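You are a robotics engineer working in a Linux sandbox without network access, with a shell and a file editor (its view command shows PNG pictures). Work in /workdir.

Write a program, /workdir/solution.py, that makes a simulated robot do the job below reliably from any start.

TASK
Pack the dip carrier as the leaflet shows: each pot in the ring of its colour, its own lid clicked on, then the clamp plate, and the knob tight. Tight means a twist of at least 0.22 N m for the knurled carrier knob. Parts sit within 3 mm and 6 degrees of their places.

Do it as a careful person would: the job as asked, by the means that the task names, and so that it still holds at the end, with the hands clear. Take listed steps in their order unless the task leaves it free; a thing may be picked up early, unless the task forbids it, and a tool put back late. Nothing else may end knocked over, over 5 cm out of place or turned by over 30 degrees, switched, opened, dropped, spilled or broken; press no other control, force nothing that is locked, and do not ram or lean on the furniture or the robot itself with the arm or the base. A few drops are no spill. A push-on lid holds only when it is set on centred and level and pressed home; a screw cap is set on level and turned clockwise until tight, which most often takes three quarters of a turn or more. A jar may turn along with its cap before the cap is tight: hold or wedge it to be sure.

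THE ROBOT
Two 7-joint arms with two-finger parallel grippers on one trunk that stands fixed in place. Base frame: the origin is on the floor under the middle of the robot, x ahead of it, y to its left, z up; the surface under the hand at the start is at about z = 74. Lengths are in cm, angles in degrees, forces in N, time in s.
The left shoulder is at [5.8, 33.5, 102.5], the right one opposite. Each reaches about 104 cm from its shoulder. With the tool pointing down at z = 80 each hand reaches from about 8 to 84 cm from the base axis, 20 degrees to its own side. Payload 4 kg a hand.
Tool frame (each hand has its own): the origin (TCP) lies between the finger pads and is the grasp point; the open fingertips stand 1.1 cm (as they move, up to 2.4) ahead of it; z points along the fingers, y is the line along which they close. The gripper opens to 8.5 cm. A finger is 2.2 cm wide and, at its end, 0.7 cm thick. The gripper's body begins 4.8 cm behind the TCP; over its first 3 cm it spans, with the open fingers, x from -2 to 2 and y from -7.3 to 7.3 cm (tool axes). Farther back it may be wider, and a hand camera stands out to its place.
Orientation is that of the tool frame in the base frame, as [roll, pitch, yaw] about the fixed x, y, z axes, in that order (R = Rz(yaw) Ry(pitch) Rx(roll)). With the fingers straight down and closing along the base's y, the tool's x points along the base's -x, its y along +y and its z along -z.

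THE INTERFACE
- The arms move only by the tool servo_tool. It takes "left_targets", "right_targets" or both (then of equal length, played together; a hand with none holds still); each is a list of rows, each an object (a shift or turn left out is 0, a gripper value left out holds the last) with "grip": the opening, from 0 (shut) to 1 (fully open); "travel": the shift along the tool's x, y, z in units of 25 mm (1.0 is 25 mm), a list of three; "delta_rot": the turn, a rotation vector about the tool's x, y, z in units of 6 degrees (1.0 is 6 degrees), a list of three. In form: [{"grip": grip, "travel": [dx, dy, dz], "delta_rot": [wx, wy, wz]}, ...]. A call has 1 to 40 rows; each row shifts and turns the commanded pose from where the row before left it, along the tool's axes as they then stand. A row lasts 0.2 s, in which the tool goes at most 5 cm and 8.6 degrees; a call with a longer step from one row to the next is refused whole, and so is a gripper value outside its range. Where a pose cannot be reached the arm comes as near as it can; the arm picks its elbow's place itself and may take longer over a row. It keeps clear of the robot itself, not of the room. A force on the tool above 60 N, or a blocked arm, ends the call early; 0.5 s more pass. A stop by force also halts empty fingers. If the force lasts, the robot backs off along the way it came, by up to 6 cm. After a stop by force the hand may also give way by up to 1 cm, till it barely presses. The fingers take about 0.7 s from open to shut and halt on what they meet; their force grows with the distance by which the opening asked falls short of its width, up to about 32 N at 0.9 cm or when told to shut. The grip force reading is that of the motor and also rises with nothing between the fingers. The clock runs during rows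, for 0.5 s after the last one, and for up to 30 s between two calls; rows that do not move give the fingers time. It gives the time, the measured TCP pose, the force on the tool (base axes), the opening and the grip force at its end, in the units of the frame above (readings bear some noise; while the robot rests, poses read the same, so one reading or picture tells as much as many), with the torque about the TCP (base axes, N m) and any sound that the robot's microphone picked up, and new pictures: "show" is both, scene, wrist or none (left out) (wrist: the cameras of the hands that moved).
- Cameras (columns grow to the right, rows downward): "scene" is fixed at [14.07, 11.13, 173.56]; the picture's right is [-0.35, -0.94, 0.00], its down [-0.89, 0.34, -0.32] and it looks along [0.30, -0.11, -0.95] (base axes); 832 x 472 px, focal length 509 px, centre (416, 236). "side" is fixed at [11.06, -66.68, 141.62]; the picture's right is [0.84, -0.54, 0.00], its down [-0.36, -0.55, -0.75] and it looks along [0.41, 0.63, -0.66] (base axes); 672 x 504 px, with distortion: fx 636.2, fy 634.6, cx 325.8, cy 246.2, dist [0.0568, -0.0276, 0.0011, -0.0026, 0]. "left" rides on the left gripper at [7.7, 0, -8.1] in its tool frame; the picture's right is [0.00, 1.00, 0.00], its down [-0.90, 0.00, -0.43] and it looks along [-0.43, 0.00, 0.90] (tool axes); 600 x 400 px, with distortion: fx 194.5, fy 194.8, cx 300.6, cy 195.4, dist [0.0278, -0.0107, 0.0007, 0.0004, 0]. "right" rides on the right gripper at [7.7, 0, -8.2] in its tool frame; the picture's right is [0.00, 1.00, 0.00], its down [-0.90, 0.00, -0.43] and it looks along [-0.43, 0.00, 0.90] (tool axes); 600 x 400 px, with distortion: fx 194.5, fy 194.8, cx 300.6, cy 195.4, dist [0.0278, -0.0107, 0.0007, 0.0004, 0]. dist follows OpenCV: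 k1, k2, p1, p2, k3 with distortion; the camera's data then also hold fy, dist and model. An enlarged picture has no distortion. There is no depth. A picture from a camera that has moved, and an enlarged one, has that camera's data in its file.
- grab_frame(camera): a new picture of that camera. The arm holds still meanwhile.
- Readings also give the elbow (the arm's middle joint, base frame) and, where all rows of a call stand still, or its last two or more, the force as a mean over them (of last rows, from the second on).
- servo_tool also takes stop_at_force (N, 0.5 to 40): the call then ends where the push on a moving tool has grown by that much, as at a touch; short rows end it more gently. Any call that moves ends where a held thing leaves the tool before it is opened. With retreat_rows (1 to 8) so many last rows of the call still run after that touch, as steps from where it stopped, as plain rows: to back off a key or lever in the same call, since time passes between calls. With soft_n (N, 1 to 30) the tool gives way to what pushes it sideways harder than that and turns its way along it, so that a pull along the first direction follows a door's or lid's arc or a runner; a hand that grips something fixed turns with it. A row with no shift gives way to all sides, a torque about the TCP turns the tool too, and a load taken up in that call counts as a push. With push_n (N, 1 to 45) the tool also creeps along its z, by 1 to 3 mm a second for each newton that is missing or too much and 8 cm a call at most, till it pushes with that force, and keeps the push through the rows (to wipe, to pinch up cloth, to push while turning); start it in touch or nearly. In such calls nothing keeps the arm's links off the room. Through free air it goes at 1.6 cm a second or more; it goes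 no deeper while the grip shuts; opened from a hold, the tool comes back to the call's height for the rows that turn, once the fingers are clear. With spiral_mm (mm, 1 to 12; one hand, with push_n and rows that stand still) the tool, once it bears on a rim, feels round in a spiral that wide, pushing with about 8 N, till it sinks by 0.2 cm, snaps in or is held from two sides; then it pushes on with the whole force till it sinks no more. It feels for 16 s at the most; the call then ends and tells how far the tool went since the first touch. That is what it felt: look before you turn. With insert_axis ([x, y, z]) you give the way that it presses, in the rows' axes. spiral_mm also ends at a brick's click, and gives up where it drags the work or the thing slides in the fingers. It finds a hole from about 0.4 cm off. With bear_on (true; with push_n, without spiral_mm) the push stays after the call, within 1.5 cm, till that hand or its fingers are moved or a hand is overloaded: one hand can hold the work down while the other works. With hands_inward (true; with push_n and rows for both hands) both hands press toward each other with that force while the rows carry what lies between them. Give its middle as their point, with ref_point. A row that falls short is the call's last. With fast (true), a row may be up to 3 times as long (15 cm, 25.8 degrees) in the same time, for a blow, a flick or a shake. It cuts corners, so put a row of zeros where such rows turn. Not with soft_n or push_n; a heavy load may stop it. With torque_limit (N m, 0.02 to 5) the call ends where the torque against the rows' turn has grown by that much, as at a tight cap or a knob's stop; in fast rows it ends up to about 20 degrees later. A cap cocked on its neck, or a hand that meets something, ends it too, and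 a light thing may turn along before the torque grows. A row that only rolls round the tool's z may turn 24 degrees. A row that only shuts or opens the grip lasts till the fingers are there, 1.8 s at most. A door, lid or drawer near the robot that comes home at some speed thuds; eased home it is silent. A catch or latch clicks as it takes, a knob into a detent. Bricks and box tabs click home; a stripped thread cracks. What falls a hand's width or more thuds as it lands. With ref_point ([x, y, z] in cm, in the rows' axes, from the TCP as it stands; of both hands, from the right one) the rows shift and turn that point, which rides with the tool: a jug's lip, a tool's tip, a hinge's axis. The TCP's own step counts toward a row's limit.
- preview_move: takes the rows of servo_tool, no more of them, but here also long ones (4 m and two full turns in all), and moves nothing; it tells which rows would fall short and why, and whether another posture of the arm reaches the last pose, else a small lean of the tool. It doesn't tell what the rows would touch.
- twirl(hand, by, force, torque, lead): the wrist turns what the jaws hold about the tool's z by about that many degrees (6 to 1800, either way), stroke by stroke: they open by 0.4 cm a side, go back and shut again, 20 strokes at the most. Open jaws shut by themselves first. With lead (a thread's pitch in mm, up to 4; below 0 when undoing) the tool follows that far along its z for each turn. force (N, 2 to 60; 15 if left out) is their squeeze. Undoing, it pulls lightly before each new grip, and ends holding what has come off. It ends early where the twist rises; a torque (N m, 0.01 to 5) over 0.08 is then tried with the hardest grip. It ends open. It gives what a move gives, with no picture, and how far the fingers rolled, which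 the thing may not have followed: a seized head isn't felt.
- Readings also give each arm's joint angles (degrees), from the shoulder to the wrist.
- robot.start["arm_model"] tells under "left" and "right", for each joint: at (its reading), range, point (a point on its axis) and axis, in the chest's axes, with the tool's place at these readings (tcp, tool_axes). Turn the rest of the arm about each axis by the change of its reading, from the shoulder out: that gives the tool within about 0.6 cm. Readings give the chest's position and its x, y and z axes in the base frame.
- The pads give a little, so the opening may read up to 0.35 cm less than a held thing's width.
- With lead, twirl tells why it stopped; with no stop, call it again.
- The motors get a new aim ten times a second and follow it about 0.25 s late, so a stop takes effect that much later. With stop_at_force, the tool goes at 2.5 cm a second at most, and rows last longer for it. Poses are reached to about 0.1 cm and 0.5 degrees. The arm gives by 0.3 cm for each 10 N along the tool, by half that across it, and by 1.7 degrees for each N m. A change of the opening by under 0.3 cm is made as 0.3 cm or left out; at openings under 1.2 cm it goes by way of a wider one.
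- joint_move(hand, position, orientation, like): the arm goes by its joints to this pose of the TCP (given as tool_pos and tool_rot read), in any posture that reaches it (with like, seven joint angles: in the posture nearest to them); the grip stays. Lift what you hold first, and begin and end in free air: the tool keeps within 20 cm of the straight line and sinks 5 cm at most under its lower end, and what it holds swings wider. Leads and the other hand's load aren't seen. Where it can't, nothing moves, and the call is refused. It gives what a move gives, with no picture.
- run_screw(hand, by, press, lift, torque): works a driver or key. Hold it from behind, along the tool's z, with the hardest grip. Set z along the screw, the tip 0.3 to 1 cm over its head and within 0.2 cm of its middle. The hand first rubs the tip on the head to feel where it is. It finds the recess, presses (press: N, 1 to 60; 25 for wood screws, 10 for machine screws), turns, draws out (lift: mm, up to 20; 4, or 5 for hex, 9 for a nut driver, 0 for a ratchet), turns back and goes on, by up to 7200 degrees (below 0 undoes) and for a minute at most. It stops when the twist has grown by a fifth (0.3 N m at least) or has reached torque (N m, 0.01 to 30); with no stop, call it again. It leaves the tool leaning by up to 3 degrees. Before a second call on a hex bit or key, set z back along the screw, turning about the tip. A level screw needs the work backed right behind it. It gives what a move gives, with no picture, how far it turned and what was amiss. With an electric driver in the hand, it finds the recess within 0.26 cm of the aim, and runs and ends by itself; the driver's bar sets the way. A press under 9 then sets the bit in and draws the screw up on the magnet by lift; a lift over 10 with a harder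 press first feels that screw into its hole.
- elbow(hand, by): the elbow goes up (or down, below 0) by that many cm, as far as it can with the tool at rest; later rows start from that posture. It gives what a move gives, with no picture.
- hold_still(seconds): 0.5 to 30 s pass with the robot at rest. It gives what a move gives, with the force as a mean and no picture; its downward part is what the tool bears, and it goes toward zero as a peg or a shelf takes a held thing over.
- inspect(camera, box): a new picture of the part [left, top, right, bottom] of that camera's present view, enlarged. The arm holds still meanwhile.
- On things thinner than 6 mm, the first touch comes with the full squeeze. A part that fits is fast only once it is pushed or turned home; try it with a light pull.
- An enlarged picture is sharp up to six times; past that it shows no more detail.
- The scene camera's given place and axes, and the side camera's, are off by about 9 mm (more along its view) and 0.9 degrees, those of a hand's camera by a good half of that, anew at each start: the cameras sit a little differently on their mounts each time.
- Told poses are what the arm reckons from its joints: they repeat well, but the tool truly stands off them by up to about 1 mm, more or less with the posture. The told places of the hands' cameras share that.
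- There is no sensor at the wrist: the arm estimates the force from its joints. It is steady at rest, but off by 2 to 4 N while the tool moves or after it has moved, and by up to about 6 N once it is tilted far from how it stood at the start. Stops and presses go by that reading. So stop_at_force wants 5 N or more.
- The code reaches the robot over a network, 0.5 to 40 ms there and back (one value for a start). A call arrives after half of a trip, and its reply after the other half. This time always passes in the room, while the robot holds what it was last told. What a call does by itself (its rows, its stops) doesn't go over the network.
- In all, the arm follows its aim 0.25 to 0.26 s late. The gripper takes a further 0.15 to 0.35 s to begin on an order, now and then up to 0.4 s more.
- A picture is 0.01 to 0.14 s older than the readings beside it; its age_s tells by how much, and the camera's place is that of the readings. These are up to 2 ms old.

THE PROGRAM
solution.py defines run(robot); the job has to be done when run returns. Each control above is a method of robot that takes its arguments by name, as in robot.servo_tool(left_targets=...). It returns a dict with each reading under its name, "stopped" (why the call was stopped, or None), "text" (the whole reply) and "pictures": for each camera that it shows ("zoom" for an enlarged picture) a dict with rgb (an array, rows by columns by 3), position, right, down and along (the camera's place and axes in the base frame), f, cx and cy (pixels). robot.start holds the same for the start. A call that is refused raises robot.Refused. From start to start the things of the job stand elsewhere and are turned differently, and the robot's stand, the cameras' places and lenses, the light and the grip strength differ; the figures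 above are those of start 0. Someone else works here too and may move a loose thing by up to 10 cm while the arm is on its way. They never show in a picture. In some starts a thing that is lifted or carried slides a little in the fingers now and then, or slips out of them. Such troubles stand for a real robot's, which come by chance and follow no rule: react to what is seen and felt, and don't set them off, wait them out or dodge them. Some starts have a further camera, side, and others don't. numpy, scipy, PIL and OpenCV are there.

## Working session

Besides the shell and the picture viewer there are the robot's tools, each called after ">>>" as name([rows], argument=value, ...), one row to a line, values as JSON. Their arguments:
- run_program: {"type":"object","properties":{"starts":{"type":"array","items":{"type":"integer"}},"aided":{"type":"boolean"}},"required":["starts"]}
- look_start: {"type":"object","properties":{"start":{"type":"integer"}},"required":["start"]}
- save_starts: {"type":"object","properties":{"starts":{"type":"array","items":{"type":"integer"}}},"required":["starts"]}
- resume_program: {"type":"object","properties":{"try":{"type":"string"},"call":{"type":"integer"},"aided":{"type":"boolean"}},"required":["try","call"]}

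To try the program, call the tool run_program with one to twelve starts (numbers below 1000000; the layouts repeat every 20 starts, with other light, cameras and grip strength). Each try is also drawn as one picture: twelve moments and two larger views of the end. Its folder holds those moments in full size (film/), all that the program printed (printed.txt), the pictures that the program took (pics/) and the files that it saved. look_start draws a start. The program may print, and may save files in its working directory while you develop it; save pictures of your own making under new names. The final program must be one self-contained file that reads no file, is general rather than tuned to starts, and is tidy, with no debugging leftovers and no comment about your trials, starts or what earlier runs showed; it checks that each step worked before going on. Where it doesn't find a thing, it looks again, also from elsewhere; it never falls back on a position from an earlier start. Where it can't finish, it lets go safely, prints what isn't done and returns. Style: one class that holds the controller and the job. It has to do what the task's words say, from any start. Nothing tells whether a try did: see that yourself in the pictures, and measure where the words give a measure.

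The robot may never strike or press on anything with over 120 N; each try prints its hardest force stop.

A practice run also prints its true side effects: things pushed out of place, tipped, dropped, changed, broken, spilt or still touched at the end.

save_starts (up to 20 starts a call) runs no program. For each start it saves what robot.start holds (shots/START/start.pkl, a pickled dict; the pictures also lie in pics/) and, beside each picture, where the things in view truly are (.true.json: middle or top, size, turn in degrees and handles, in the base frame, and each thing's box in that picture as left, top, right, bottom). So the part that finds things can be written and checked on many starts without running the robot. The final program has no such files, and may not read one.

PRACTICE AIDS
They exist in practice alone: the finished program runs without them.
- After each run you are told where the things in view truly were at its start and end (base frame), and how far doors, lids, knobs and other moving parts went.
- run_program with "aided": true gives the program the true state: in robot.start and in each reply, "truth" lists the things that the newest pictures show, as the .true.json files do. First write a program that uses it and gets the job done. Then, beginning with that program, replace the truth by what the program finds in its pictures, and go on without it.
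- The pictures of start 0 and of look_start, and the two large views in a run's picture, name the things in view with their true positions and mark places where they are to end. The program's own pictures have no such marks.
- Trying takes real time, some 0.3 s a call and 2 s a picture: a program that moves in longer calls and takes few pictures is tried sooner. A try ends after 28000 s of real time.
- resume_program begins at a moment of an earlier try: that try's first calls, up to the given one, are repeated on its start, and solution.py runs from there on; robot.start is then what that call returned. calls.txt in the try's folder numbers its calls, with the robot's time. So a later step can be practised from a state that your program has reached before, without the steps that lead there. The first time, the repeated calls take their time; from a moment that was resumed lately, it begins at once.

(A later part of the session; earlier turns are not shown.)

>>> run_program(starts=[51200,51202,51204,51206,51208,51211,51213,51215,51217,51219])

```text
start 51200: the program ran to its end; ended at 754 s after 412 calls; force stops 0; side effects: none; picture: runs/055_start51200/film.png
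truly, at the start (base frame, cm): slate dip carrier middle [43.4, 0.9, 78.5], turned 1.0 degrees; red dip pot middle [33.2, -17.3, 76.8], turned 67.0 degrees; yellow dip pot middle [45.4, 21.1, 76.8], turned 92.0 degrees; green dip pot middle [38.3, 18.6, 76.8], turned 64.0 degrees; blue dip pot middle [44.6, -33.4, 76.8], turned -136.0 degrees; white dip pot middle [36.1, 29.8, 76.8], turned 92.0 degrees; clamp plate middle [56.6, -18.5, 75.6], turned 90.0 degrees; red dip lid middle [54.4, 21.5, 75.3], turned 92.0 degrees; yellow dip lid middle [42.5, -18.6, 75.3], turned -17.0 degrees; green dip lid middle [54.1, 30.5, 75.3], turned 92.0 degrees; blue dip lid middle [45.1, 30.1, 75.3], turned 92.0 degrees; white dip lid middle [54.0, -33.8, 75.3], turned 31.0 degrees; knurled carrier knob middle [33.6, -31.5, 76.0], turned 54.0 degrees; dip lid board middle [47.8, -24.0, 74.4], turned -90.0 degrees; dip pot board middle [47.2, 28.2, 74.4], turned -88.0 degrees; dip carrier leaflet middle [77.8, -6.9, 87.3], turned -85.0 degrees
truly, at the end (base frame, cm): slate dip carrier middle [43.4, 0.9, 78.5], turned 1.0 degrees; red dip pot middle [43.5, -6.0, 77.6], turned 24.0 degrees; yellow dip pot middle [49.9, -1.0, 77.6], turned 131.0 degrees; green dip pot middle [47.4, 6.4, 77.6], turned 56.0 degrees; blue dip pot middle [39.4, 6.3, 77.6], turned -113.0 degrees; white dip pot middle [37.0, -1.2, 77.6], turned 45.0 degrees; clamp plate middle [43.4, 0.9, 80.7], turned 116.0 degrees; red dip lid middle [43.5, -6.0, 79.3], turned 60.0 degrees; yellow dip lid middle [49.9, -1.0, 79.4], turned -8.0 degrees; green dip lid middle [47.4, 6.4, 79.3], turned 74.0 degrees; blue dip lid middle [39.4, 6.3, 79.3], turned 81.0 degrees; white dip lid middle [37.0, -1.2, 79.4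], turned 121.0 degrees; knurled carrier knob middle [43.4, 0.9, 82.8], turned 11.0 degrees; dip pot board middle [47.2, 28.2, 74.4], turned -88.0 degrees; dip lid board middle [47.8, -24.0, 74.4], turned -90.0 degrees
the carrier is packed

start 51202: the program ran to its end; ended at 728 s after 394 calls; force stops 0; side effects: none; picture: runs/055_start51202/film.png
truly, at the start (base frame, cm): slate dip carrier middle [51.7, 1.4, 78.5], turned -91.0 degrees; red dip pot middle [38.9, -18.4, 76.8], turned -91.0 degrees; yellow dip pot middle [48.9, 16.7, 76.8], turned -104.0 degrees; green dip pot middle [41.8, 19.0, 76.8], turned 90.0 degrees; blue dip pot middle [48.4, -25.0, 76.8], turned -89.0 degrees; white dip pot middle [42.2, 31.5, 76.8], turned -133.0 degrees; clamp plate middle [61.6, -18.3, 75.6], turned 92.0 degrees; red dip lid middle [62.2, 17.1, 75.3], turned -73.0 degrees; yellow dip lid middle [49.9, -17.2, 75.3], turned 92.0 degrees; green dip lid middle [59.8, 30.1, 75.3], turned 69.0 degrees; blue dip lid middle [51.0, 31.4, 75.3], turned -158.0 degrees; white dip lid middle [49.6, -35.1, 75.3], turned -16.0 degrees; knurled carrier knob middle [35.0, -28.7, 75.2], turned 167.0 degrees; dip lid board middle [53.0, -24.1, 74.4], turned -88.0 degrees; dip pot board middle [52.8, 26.0, 74.4], turned -90.0 degrees; dip carrier leaflet middle [83.0, 3.2, 87.3], turned -94.0 degrees
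truly, at the end (base frame, cm): slate dip carrier middle [51.7, 1.4, 78.5], turned -91.0 degrees; red dip pot middle [45.0, 1.5, 77.6], turned -74.0 degrees; yellow dip pot middle [49.5, -5.0, 77.6], turned -177.0 degrees; green dip pot middle [57.1, -2.8, 77.6], turned 59.0 degrees; blue dip pot middle [57.3, 5.2, 77.6], turned -105.0 degrees; white dip pot middle [49.8, 8.0, 77.6], turned -106.0 degrees; clamp plate middle [51.7, 1.4, 80.7], turned 115.0 degrees; red dip lid middle [45.0, 1.5, 79.3], turned -138.0 degrees; yellow dip lid middle [49.5, -4.9, 79.3], turned 106.0 degrees; green dip lid middle [57.1, -2.8, 79.4], turned 25.0 degrees; blue dip lid middle [57.3, 5.2, 79.3], turned 175.0 degrees; white dip lid middle [49.8, 7.9, 79.4], turned 59.0 degrees; knurled carrier knob middle [51.7, 1.4, 82.8], turned 117.0 degrees; dip pot board middle [52.8, 26.0, 74.4], turned -90.0 degrees; dip lid board middle [53.0, -24.1, 74.4], turned -88.0 degrees
the carrier is packed

start 51204: the program ran to its end; ended at 786 s after 438 calls; force stops 0; side effects: none; picture: runs/055_start51204/film.png
truly, at the start (base frame, cm): slate dip carrier middle [52.8, 1.0, 78.5], turned -90.0 degrees; red dip pot middle [44.1, -17.9, 76.8], turned -94.0 degrees; yellow dip pot middle [50.9, 16.0, 76.8], turned -150.0 degrees; green dip pot middle [43.2, 21.1, 76.8], turned -57.0 degrees; blue dip pot middle [44.0, -30.8, 76.8], turned 11.0 degrees; white dip pot middle [41.1, 28.2, 76.8], turned 88.0 degrees; clamp plate middle [62.3, -18.2, 75.6], turned 90.0 degrees; red dip lid middle [58.9, 18.7, 75.3], turned 88.0 degrees; yellow dip lid middle [50.8, -16.7, 75.3], turned 90.0 degrees; green dip lid middle [59.1, 27.7, 75.3], turned 88.0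 degrees; blue dip lid middle [50.0, 30.8, 75.3], turned 166.0 degrees; white dip lid middle [55.5, -35.9, 75.3], turned 73.0 degrees; knurled carrier knob middle [34.2, -25.3, 75.2], turned 156.0 degrees; dip lid board middle [53.5, -23.7, 74.4], turned -90.0 degrees; dip pot board middle [52.1, 25.9, 74.4], turned -92.0 degrees
truly, at the end (base frame, cm): slate dip carrier middle [52.8, 1.0, 78.5], turned -90.0 degrees; red dip pot middle [46.1, 1.0, 77.6], turned -106.0 degrees; yellow dip pot middle [50.6, -5.5, 77.6], turned -169.0 degrees; green dip pot middle [58.4, -3.0, 77.6], turned -91.0 degrees; blue dip pot middle [58.4, 5.0, 77.6], turned 62.0 degrees; white dip pot middle [50.8, 7.5, 77.6], turned 67.0 degrees; clamp plate middle [52.8, 1.0, 80.7], turned 111.0 degrees; red dip lid middle [46.1, 1.0, 79.3], turned 23.0 degrees; yellow dip lid middle [50.6, -5.5, 79.3], turned 103.0 degrees; green dip lid middle [58.4, -3.0, 79.4], turned 47.0 degrees; blue dip lid middle [58.4, 5.0, 79.3], turned 141.0 degrees; white dip lid middle [50.8, 7.4, 79.3], turned 81.0 degrees; knurled carrier knob middle [52.8, 1.0, 82.8], turned 83.0 degrees; dip pot board middle [52.1, 25.9, 74.4], turned -92.0 degrees; dip lid board middle [53.5, -23.7, 74.4], turned -90.0 degrees
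the carrier is packed

start 51206: the program ran to its end; ended at 745 s after 410 calls; force stops 0; side effects: none; picture: runs/055_start51206/film.png
truly, at the start (base frame, cm): slate dip carrier middle [45.9, -3.6, 78.5], turned -92.0 degrees; red dip pot middle [31.7, -20.0, 76.5], turned -78.0 degrees; yellow dip pot middle [45.6, 15.5, 76.8], turned 93.0 degrees; green dip pot middle [36.6, 15.1, 76.8], turned 93.0 degrees; blue dip pot middle [51.3, -33.0, 76.8], turned -178.0 degrees; white dip pot middle [36.2, 24.1, 76.8], turned 93.0 degrees; clamp plate middle [56.6, -23.5, 75.6], turned 90.0 degrees; red dip lid middle [54.6, 15.9, 75.3], turned 93.0 degrees; yellow dip lid middle [61.5, -34.3, 75.3], turned -89.0 degrees; green dip lid middle [54.2, 24.9, 75.3], turned 93.0 degrees; blue dip lid middle [43.2, 23.6, 75.3], turned -160.0 degrees; white dip lid middle [43.6, -34.7, 75.3], turned -86.0 degrees; knurled carrier knob middle [56.8, -40.4, 76.0], turned -1.0 degrees; dip pot board middle [47.3, 22.6, 74.4], turned -87.0 degrees; dip lid board middle [47.8, -29.0, 74.4], turned -90.0 degrees; dip carrier leaflet middle [76.8, 1.4, 87.3], turned -85.0 degrees
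truly, at the end (base frame, cm): slate dip carrier middle [45.9, -3.6, 78.5], turned -91.0 degrees; red dip pot middle [39.2, -3.5, 77.6], turned -112.0 degrees; yellow dip pot middle [43.6, -10.0, 77.6], turned 68.0 degrees; green dip pot middle [51.3, -7.8, 77.6], turned 69.0 degrees; blue dip pot middle [51.5, 0.1, 77.6], turned 116.0 degrees; white dip pot middle [44.0, 2.9, 77.6], turned 94.0 degrees; clamp plate middle [45.9, -3.7, 80.7], turned 122.0 degrees; red dip lid middle [39.2, -3.5, 79.3], turned 64.0 degrees; yellow dip lid middle [43.7, -10.0, 79.4], turned -50.0 degrees; green dip lid middle [51.3, -7.8, 79.3], turned 55.0 degrees; blue dip lid middle [51.5, 0.1, 79.3], turned 179.0 degrees; white dip lid middle [44.0, 2.9, 79.4], turned -78.0 degrees; knurled carrier knob middle [45.9, -3.6, 82.8], turned -52.0 degrees; dip lid board middle [47.8, -29.0, 74.4], turned -90.0 degrees; dip pot board middle [47.3, 22.6, 74.4], turned -87.0 degrees
the carrier is packed

start 51208: the program ran to its end; ended at 799 s after 439 calls; force stops 0; side effects: none; picture: runs/055_start51208/film.png
truly, at the start (base frame, cm): slate dip carrier middle [42.0, 6.1, 78.5], turned -90.0 degrees; red dip pot middle [27.2, -9.3, 76.6], turned 125.0 degrees; yellow dip pot middle [42.7, 22.4, 76.8], turned -64.0 degrees; green dip pot middle [32.4, 23.5, 76.8], turned 90.0 degrees; blue dip pot middle [24.0, -26.6, 76.0], turned 96.0 degrees; white dip pot middle [32.3, 32.5, 76.8], turned 90.0 degrees; clamp plate middle [52.0, -13.7, 75.6], turned 89.0 degrees; red dip lid middle [51.7, 22.0, 75.3], turned -15.0 degrees; yellow dip lid middle [40.7, -10.3, 75.3], turned -104.0 degrees; green dip lid middle [50.6, 35.9, 75.3], turned -13.0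 degrees; blue dip lid middle [41.3, 32.5, 75.3], turned 90.0 degrees; white dip lid middle [43.9, -26.9, 75.3], turned -154.0 degrees; knurled carrier knob middle [51.1, -29.6, 76.0], turned 124.0 degrees; dip lid board middle [43.1, -19.1, 74.4], turned -91.0 degrees; dip pot board middle [43.3, 30.5, 74.4], turned -90.0 degrees; dip carrier leaflet middle [71.7, -3.4, 87.3], turned -88.0 degrees
truly, at the end (base frame, cm): slate dip carrier middle [42.1, 6.2, 78.5], turned -90.0 degrees; red dip pot middle [35.4, 6.1, 77.6], turned 144.0 degrees; yellow dip pot middle [40.1, -0.2, 77.6], turned -92.0 degrees; green dip pot middle [47.7, 2.2, 77.6], turned 56.0 degrees; blue dip pot middle [47.6, 10.1, 77.6], turned 86.0 degrees; white dip pot middle [40.1, 12.7, 77.6], turned 60.0 degrees; clamp plate middle [42.2, 6.2, 80.7], turned 113.0 degrees; red dip lid middle [35.4, 6.1, 79.3], turned -80.0 degrees; yellow dip lid middle [40.1, -0.2, 79.3], turned -100.0 degrees; green dip lid middle [47.7, 2.2, 79.3], turned -59.0 degrees; blue dip lid middle [47.6, 10.1, 79.4], turned 59.0 degrees; white dip lid middle [40.1, 12.7, 79.3], turned -86.0 degrees; knurled carrier knob middle [42.1, 6.2, 82.8], turned 72.0 degrees; dip pot board middle [43.3, 30.5, 74.4], turned -90.0 degrees; dip lid board middle [43.1, -19.1, 74.4], turned -91.0 degrees; tea towel middle [71.7, 56.9, 76.2], its own corners [[73.0, 70.5, 74.1], [65.9, 56.3, 74.1], [79.4, 45.5, 74.1], [74.0, 53.9, 79.4]], 19% lying open
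the carrier is packed

start 51211: the program ran to its end; ended at 762 s after 413 calls; force stops 0; side effects: none; picture: runs/055_start51211/film.png
truly, at the start (base frame, cm): slate dip carrier middle [54.2, 5.9, 78.5], turned -91.0 degrees; red dip pot middle [39.0, -10.6, 76.8], turned -25.0 degrees; yellow dip pot middle [52.7, 21.7, 76.8], turned -104.0 degrees; green dip pot middle [41.8, 24.0, 76.8], turned 90.0 degrees; blue dip pot middle [62.9, -31.5, 76.8], turned 19.0 degrees; white dip pot middle [43.4, 31.1, 76.8], turned 109.0 degrees; clamp plate middle [61.8, -14.5, 75.6], turned 90.0 degrees; red dip lid middle [60.1, 21.5, 75.3], turned -177.0 degrees; yellow dip lid middle [51.0, -11.0, 75.3], turned -25.0 degrees; green dip lid middle [60.2, 31.6, 75.3], turned 76.0 degrees; blue dip lid middle [51.8, 36.3, 75.3], turned -53.0 degrees; white dip lid middle [42.0, -28.5, 75.3], turned 66.0 degrees; knurled carrier knob middle [41.6, -20.0, 76.0], turned 81.0 degrees; dip pot board middle [52.8, 31.0, 74.4], turned -90.0 degrees; dip lid board middle [52.9, -19.9, 74.4], turned -90.0 degrees
truly, at the end (base frame, cm): slate dip carrier middle [54.2, 5.9, 78.5], turned -91.0 degrees; red dip pot middle [47.5, 6.1, 77.6], turned -16.0 degrees; yellow dip pot middle [52.0, -0.4, 77.6], turned -114.0 degrees; green dip pot middle [59.6, 1.7, 77.6], turned 51.0 degrees; blue dip pot middle [59.8, 9.7, 77.6], turned -46.0 degrees; white dip pot middle [52.3, 12.4, 77.6], turned 89.0 degrees; clamp plate middle [54.2, 5.9, 80.7], turned 110.0 degrees; red dip lid middle [47.5, 6.1, 79.3], turned -179.0 degrees; yellow dip lid middle [52.0, -0.4, 79.3], turned -15.0 degrees; green dip lid middle [59.6, 1.8, 79.3], turned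 30.0 degrees; blue dip lid middle [59.8, 9.7, 79.4], turned -86.0 degrees; white dip lid middle [52.3, 12.4, 79.3], turned 66.0 degrees; knurled carrier knob middle [54.2, 5.9, 82.8], turned 10.0 degrees; dip pot board middle [52.8, 31.0, 74.4], turned -90.0 degrees; dip lid board middle [52.9, -19.9, 74.4], turned -90.0 degrees
the carrier is packed

start 51213: the program ran to its end; ended at 748 s after 406 calls; force stops 0; side effects: none; picture: runs/055_start51213/film.png
truly, at the start (base frame, cm): slate dip carrier middle [43.0, 1.4, 78.5], turned -90.0 degrees; red dip pot middle [28.5, -17.0, 76.8], turned 15.0 degrees; yellow dip pot middle [40.5, 21.6, 76.8], turned 176.0 degrees; green dip pot middle [31.8, 19.0, 76.8], turned 90.0 degrees; blue dip pot middle [53.6, -37.4, 76.6], turned -158.0 degrees; white dip pot middle [31.0, 30.8, 76.8], turned 24.0 degrees; clamp plate middle [51.6, -18.5, 75.6], turned 90.0 degrees; red dip lid middle [49.1, 17.9, 75.3], turned 180.0 degrees; yellow dip lid middle [40.8, -16.0, 75.3], turned -163.0 degrees; green dip lid middle [52.1, 31.0, 75.3], turned -14.0 degrees; blue dip lid middle [40.0, 29.9, 75.3], turned 114.0 degrees; white dip lid middle [30.1, -35.5, 75.3], turned 34.0 degrees; knurled carrier knob middle [43.2, -34.8, 76.0], turned -15.0 degrees; dip lid board middle [42.8, -24.0, 74.4], turned -90.0 degrees; dip pot board middle [42.8, 26.0, 74.4], turned -90.0 degrees; dip carrier leaflet middle [74.6, -0.6, 87.3], turned -81.0 degrees
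truly, at the end (base frame, cm): slate dip carrier middle [43.0, 1.5, 78.5], turned -90.0 degrees; red dip pot middle [36.3, 1.5, 77.6], turned 29.0 degrees; yellow dip pot middle [40.9, -4.9, 77.6], turned 147.0 degrees; green dip pot middle [48.6, -2.6, 77.6], turned 61.0 degrees; blue dip pot middle [48.6, 5.4, 77.6], turned -92.0 degrees; white dip pot middle [41.0, 8.0, 77.6], turned 0.0 degrees; clamp plate middle [43.1, 1.4, 80.7], turned 109.0 degrees; red dip lid middle [36.3, 1.5, 79.3], turned 122.0 degrees; yellow dip lid middle [40.9, -4.9, 79.3], turned -151.0 degrees; green dip lid middle [48.6, -2.6, 79.4], turned -15.0 degrees; blue dip lid middle [48.6, 5.4, 79.3], turned 87.0 degrees; white dip lid middle [41.0, 8.0, 79.4], turned -176.0 degrees; knurled carrier knob middle [43.0, 1.5, 82.8], turned -59.0 degrees; dip pot board middle [42.8, 26.0, 74.4], turned -90.0 degrees; dip lid board middle [42.8, -24.0, 74.4], turned -90.0 degrees; tea towel middle [71.7, 51.9, 76.2], its own corners [[73.0, 65.5, 74.1], [65.9, 51.3, 74.1], [79.4, 40.5, 74.1], [73.9, 48.9, 79.4]], 19% lying open
the carrier is packed

start 51215: the program ran to its end; ended at 768 s after 423 calls; force stops 0; side effects: none; picture: runs/055_start51215/film.png
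truly, at the start (base frame, cm): slate dip carrier middle [42.8, 1.0, 78.5], turned -90.0 degrees; red dip pot middle [30.1, -15.4, 76.8], turned -114.0 degrees; yellow dip pot middle [39.8, 16.6, 76.8], turned 41.0 degrees; green dip pot middle [31.8, 19.0, 76.8], turned 90.0 degrees; blue dip pot middle [31.7, -30.5, 76.8], turned 157.0 degrees; white dip pot middle [31.5, 31.1, 76.8], turned -114.0 degrees; clamp plate middle [52.0, -18.6, 75.6], turned 91.0 degrees; red dip lid middle [49.8, 19.0, 75.3], turned 90.0 degrees; yellow dip lid middle [40.4, -17.4, 75.3], turned 91.0 degrees; green dip lid middle [49.9, 32.0, 75.3], turned 15.0 degrees; blue dip lid middle [40.8, 28.0, 75.3], turned 90.0 degrees; white dip lid middle [46.1, -35.6, 75.3], turned 95.0 degrees; knurled carrier knob middle [39.2, -29.6, 76.0], turned -134.0 degrees; dip lid board middle [43.3, -24.3, 74.4], turned -89.0 degrees; dip pot board middle [42.8, 26.0, 74.4], turned -90.0 degrees; dip carrier leaflet middle [73.3, 10.0, 87.3], turned -97.0 degrees
truly, at the end (base frame, cm): slate dip carrier middle [42.8, 1.0, 78.5], turned -90.0 degrees; red dip pot middle [36.0, 1.0, 77.6], turned -92.0 degrees; yellow dip pot middle [40.7, -5.4, 77.6], turned 25.0 degrees; green dip pot middle [48.3, -3.1, 77.6], turned 67.0 degrees; blue dip pot middle [48.3, 4.9, 77.6], turned 157.0 degrees; white dip pot middle [40.7, 7.5, 77.6], turned -142.0 degrees; clamp plate middle [42.8, 1.0, 80.7], turned 120.0 degrees; red dip lid middle [36.0, 1.0, 79.4], turned 36.0 degrees; yellow dip lid middle [40.7, -5.4, 79.3], turned 105.0 degrees; green dip lid middle [48.3, -3.1, 79.4], turned 12.0 degrees; blue dip lid middle [48.3, 4.9, 79.3], turned 64.0 degrees; white dip lid middle [40.7,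 7.5, 79.3], turned 105.0 degrees; knurled carrier knob middle [42.8, 1.0, 82.8], turned 173.0 degrees; dip pot board middle [42.8, 26.0, 74.4], turned -90.0 degrees; dip lid board middle [43.3, -24.3, 74.4], turned -89.0 degrees; tea towel middle [71.7, 51.9, 76.2], its own corners [[73.0, 65.5, 74.1], [65.9, 51.3, 74.1], [79.4, 40.5, 74.1], [73.9, 48.9, 79.4]], 19% lying open
the carrier is packed

start 51217: the program ran to its end; ended at 777 s after 429 calls; force stops 0; side effects: none; picture: runs/055_start51217/film.png
truly, at the start (base frame, cm): slate dip carrier middle [47.8, -4.0, 78.5], turned -90.0 degrees; red dip pot middle [31.7, -23.4, 76.5], turned -27.0 degrees; yellow dip pot middle [44.4, 14.1, 76.8], turned -125.0 degrees; green dip pot middle [36.2, 13.9, 76.8], turned 89.0 degrees; blue dip pot middle [48.5, -34.8, 76.8], turned 36.0 degrees; white dip pot middle [36.3, 22.9, 76.8], turned 89.0 degrees; clamp plate middle [56.8, -24.5, 75.6], turned 88.0 degrees; red dip lid middle [54.2, 13.6, 75.3], turned 89.0 degrees; yellow dip lid middle [45.2, -22.6, 75.3], turned 88.0 degrees; green dip lid middle [54.3, 22.6, 75.3], turned 89.0 degrees; blue dip lid middle [46.4, 24.3, 75.3], turned 58.0 degrees; white dip lid middle [52.2, -42.6, 75.3], turned -5.0 degrees; knurled carrier knob middle [38.6, -39.5, 76.0], turned -73.0 degrees; dip pot board middle [47.3, 20.7, 74.4], turned -91.0 degrees; dip lid board middle [47.8, -29.7, 74.4], turned -92.0 degrees; dip carrier leaflet middle [78.0, -8.1, 87.3], turned -96.0 degrees
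truly, at the end (base frame, cm): slate dip carrier middle [47.8, -4.0, 78.5], turned -90.0 degrees; red dip pot middle [41.1, -4.0, 77.6], turned -51.0 degrees; yellow dip pot middle [45.7, -10.3, 77.6], turned -146.0 degrees; green dip pot middle [53.4, -8.0, 77.6], turned 63.0 degrees; blue dip pot middle [53.4, -0.1, 77.6], turned -29.0 degrees; white dip pot middle [45.7, 2.6, 77.6], turned 76.0 degrees; clamp plate middle [47.8, -4.0, 80.7], turned 113.0 degrees; red dip lid middle [41.1, -4.0, 79.3], turned 34.0 degrees; yellow dip lid middle [45.7, -10.3, 79.3], turned 101.0 degrees; green dip lid middle [53.4, -8.0, 79.4], turned 81.0 degrees; blue dip lid middle [53.4, -0.1, 79.3], turned 37.0 degrees; white dip lid middle [45.7, 2.5, 79.4], turned 8.0 degrees; knurled carrier knob middle [47.8, -4.0, 82.8], turned -121.0 degrees; dip lid board middle [47.8, -29.7, 74.4], turned -92.0 degrees; dip pot board middle [47.3, 20.7, 74.4], turned -91.0 degrees
the carrier is packed

start 51219: the program ran to its end; ended at 855 s after 484 calls; force stops 0; side effects: none; picture: runs/055_start51219/film.png
truly, at the start (base frame, cm): slate dip carrier middle [52.8, -9.0, 78.5], turned -90.0 degrees; red dip pot middle [37.6, -27.0, 76.8], turned -179.0 degrees; yellow dip pot middle [50.5, 9.8, 76.8], turned 89.0 degrees; green dip pot middle [42.5, 12.8, 76.8], turned 94.0 degrees; blue dip pot middle [43.1, -38.3, 76.8], turned -171.0 degrees; white dip pot middle [41.7, 19.0, 76.8], turned 89.0 degrees; clamp plate middle [57.9, -28.3, 75.6], turned 94.0 degrees; red dip lid middle [62.2, 10.4, 75.3], turned 154.0 degrees; yellow dip lid middle [46.6, -25.9, 75.3], turned 73.0 degrees; green dip lid middle [58.4, 20.0, 75.3], turned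 111.0 degrees; blue dip lid middle [50.7, 18.8, 75.3], turned 89.0 degrees; white dip lid middle [50.3, -41.7, 75.3], turned -168.0 degrees; knurled carrier knob middle [57.4, -38.6, 76.0], turned -180.0 degrees; dip pot board middle [52.6, 16.8, 74.4], turned -91.0 degrees; dip lid board middle [49.5, -34.4, 74.4], turned -86.0 degrees; dip carrier leaflet middle [82.2, 0.6, 87.3], turned -95.0 degrees
truly, at the end (base frame, cm): slate dip carrier middle [52.8, -8.9, 78.5], turned -90.0 degrees; red dip pot middle [46.1, -9.0, 77.6], turned -159.0 degrees; yellow dip pot middle [50.7, -15.3, 77.6], turned 69.0 degrees; green dip pot middle [58.4, -12.9, 77.6], turned 49.0 degrees; blue dip pot middle [58.4, -5.0, 77.6], turned 135.0 degrees; white dip pot middle [50.8, -2.4, 77.6], turned 78.0 degrees; clamp plate middle [52.9, -8.9, 80.7], turned 115.0 degrees; red dip lid middle [46.1, -9.0, 79.3], turned 94.0 degrees; yellow dip lid middle [50.7, -15.3, 79.3], turned 85.0 degrees; green dip lid middle [58.4, -12.8, 79.3], turned 127.0 degrees; blue dip lid middle [58.4, -5.0, 79.3], turned 77.0 degrees; white dip lid middle [50.8, -2.4, 79.3], turned -141.0 degrees; knurled carrier knob middle [52.8, -8.9, 82.8], turned 121.0 degrees; dip lid board middle [49.5, -34.4, 74.4], turned -86.0 degrees; dip pot board middle [52.6, 16.8, 74.4], turned -91.0 degrees
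green pot: it slipped out of the fingers
plate: it slipped out of the fingers
the carrier is packed
```

View /workdir/runs/055_start51219/film.png

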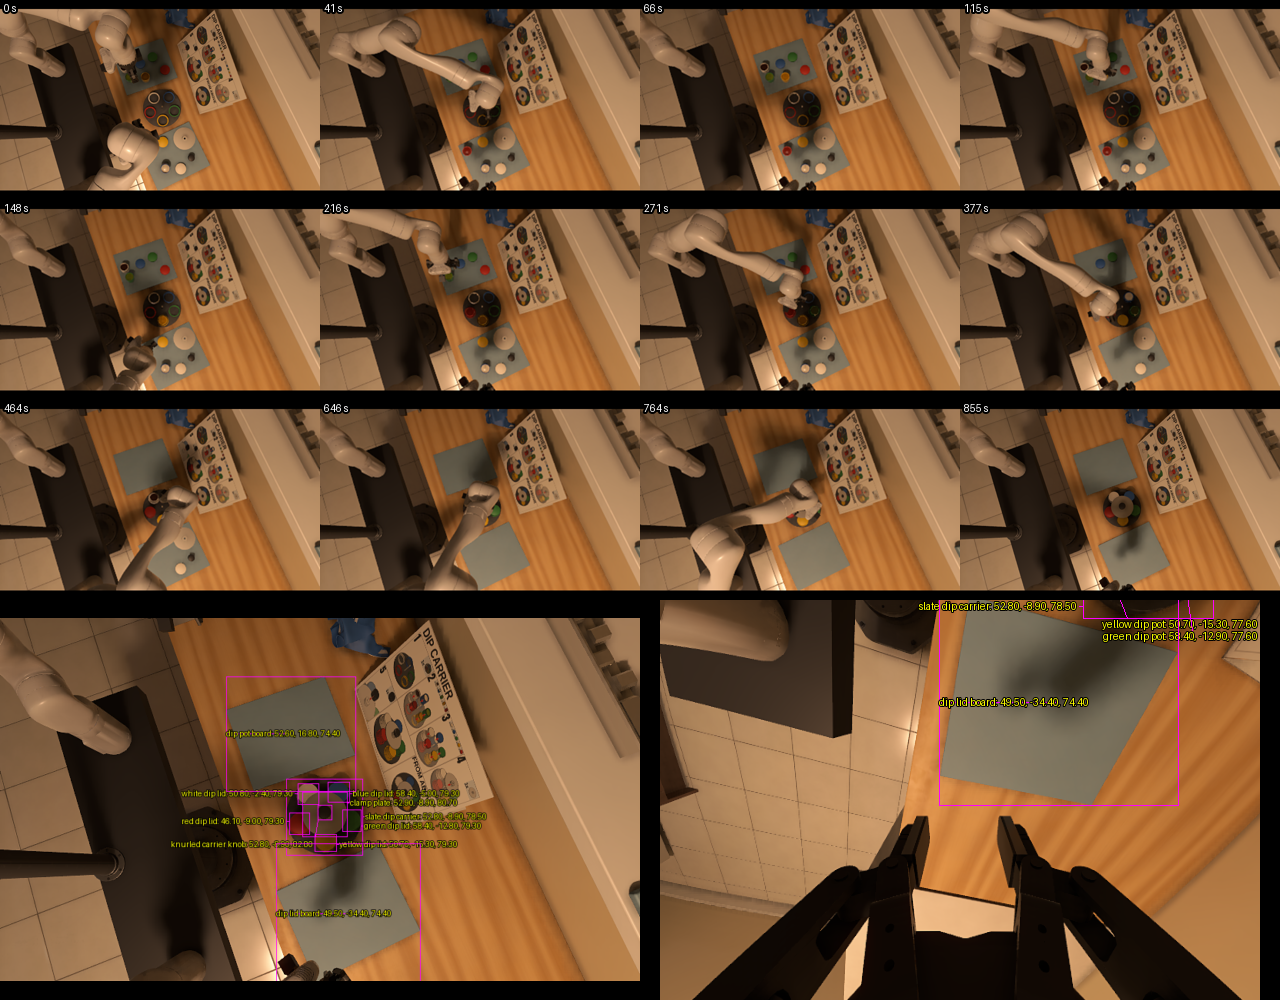

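```bash
cd /workdir && cat runs/055_start51219/printed.txt && ls runs/055_start51219 && ls runs/055_start51219/pics | wc -l && ls runs/055_start51219/film
```

```text
green pot: it slipped out of the fingers
plate: it slipped out of the fingers
the carrier is packed
calls.txt
film
film.png
pics
printed.txt
solution.py
188
00_0s.png
01_41s.png
02_66s.png
03_115s.png
04_148s.png
05_216s.png
06_271s.png
07_377s.png
08_464s.png
09_646s.png
10_764s.png
11_855s.png
```

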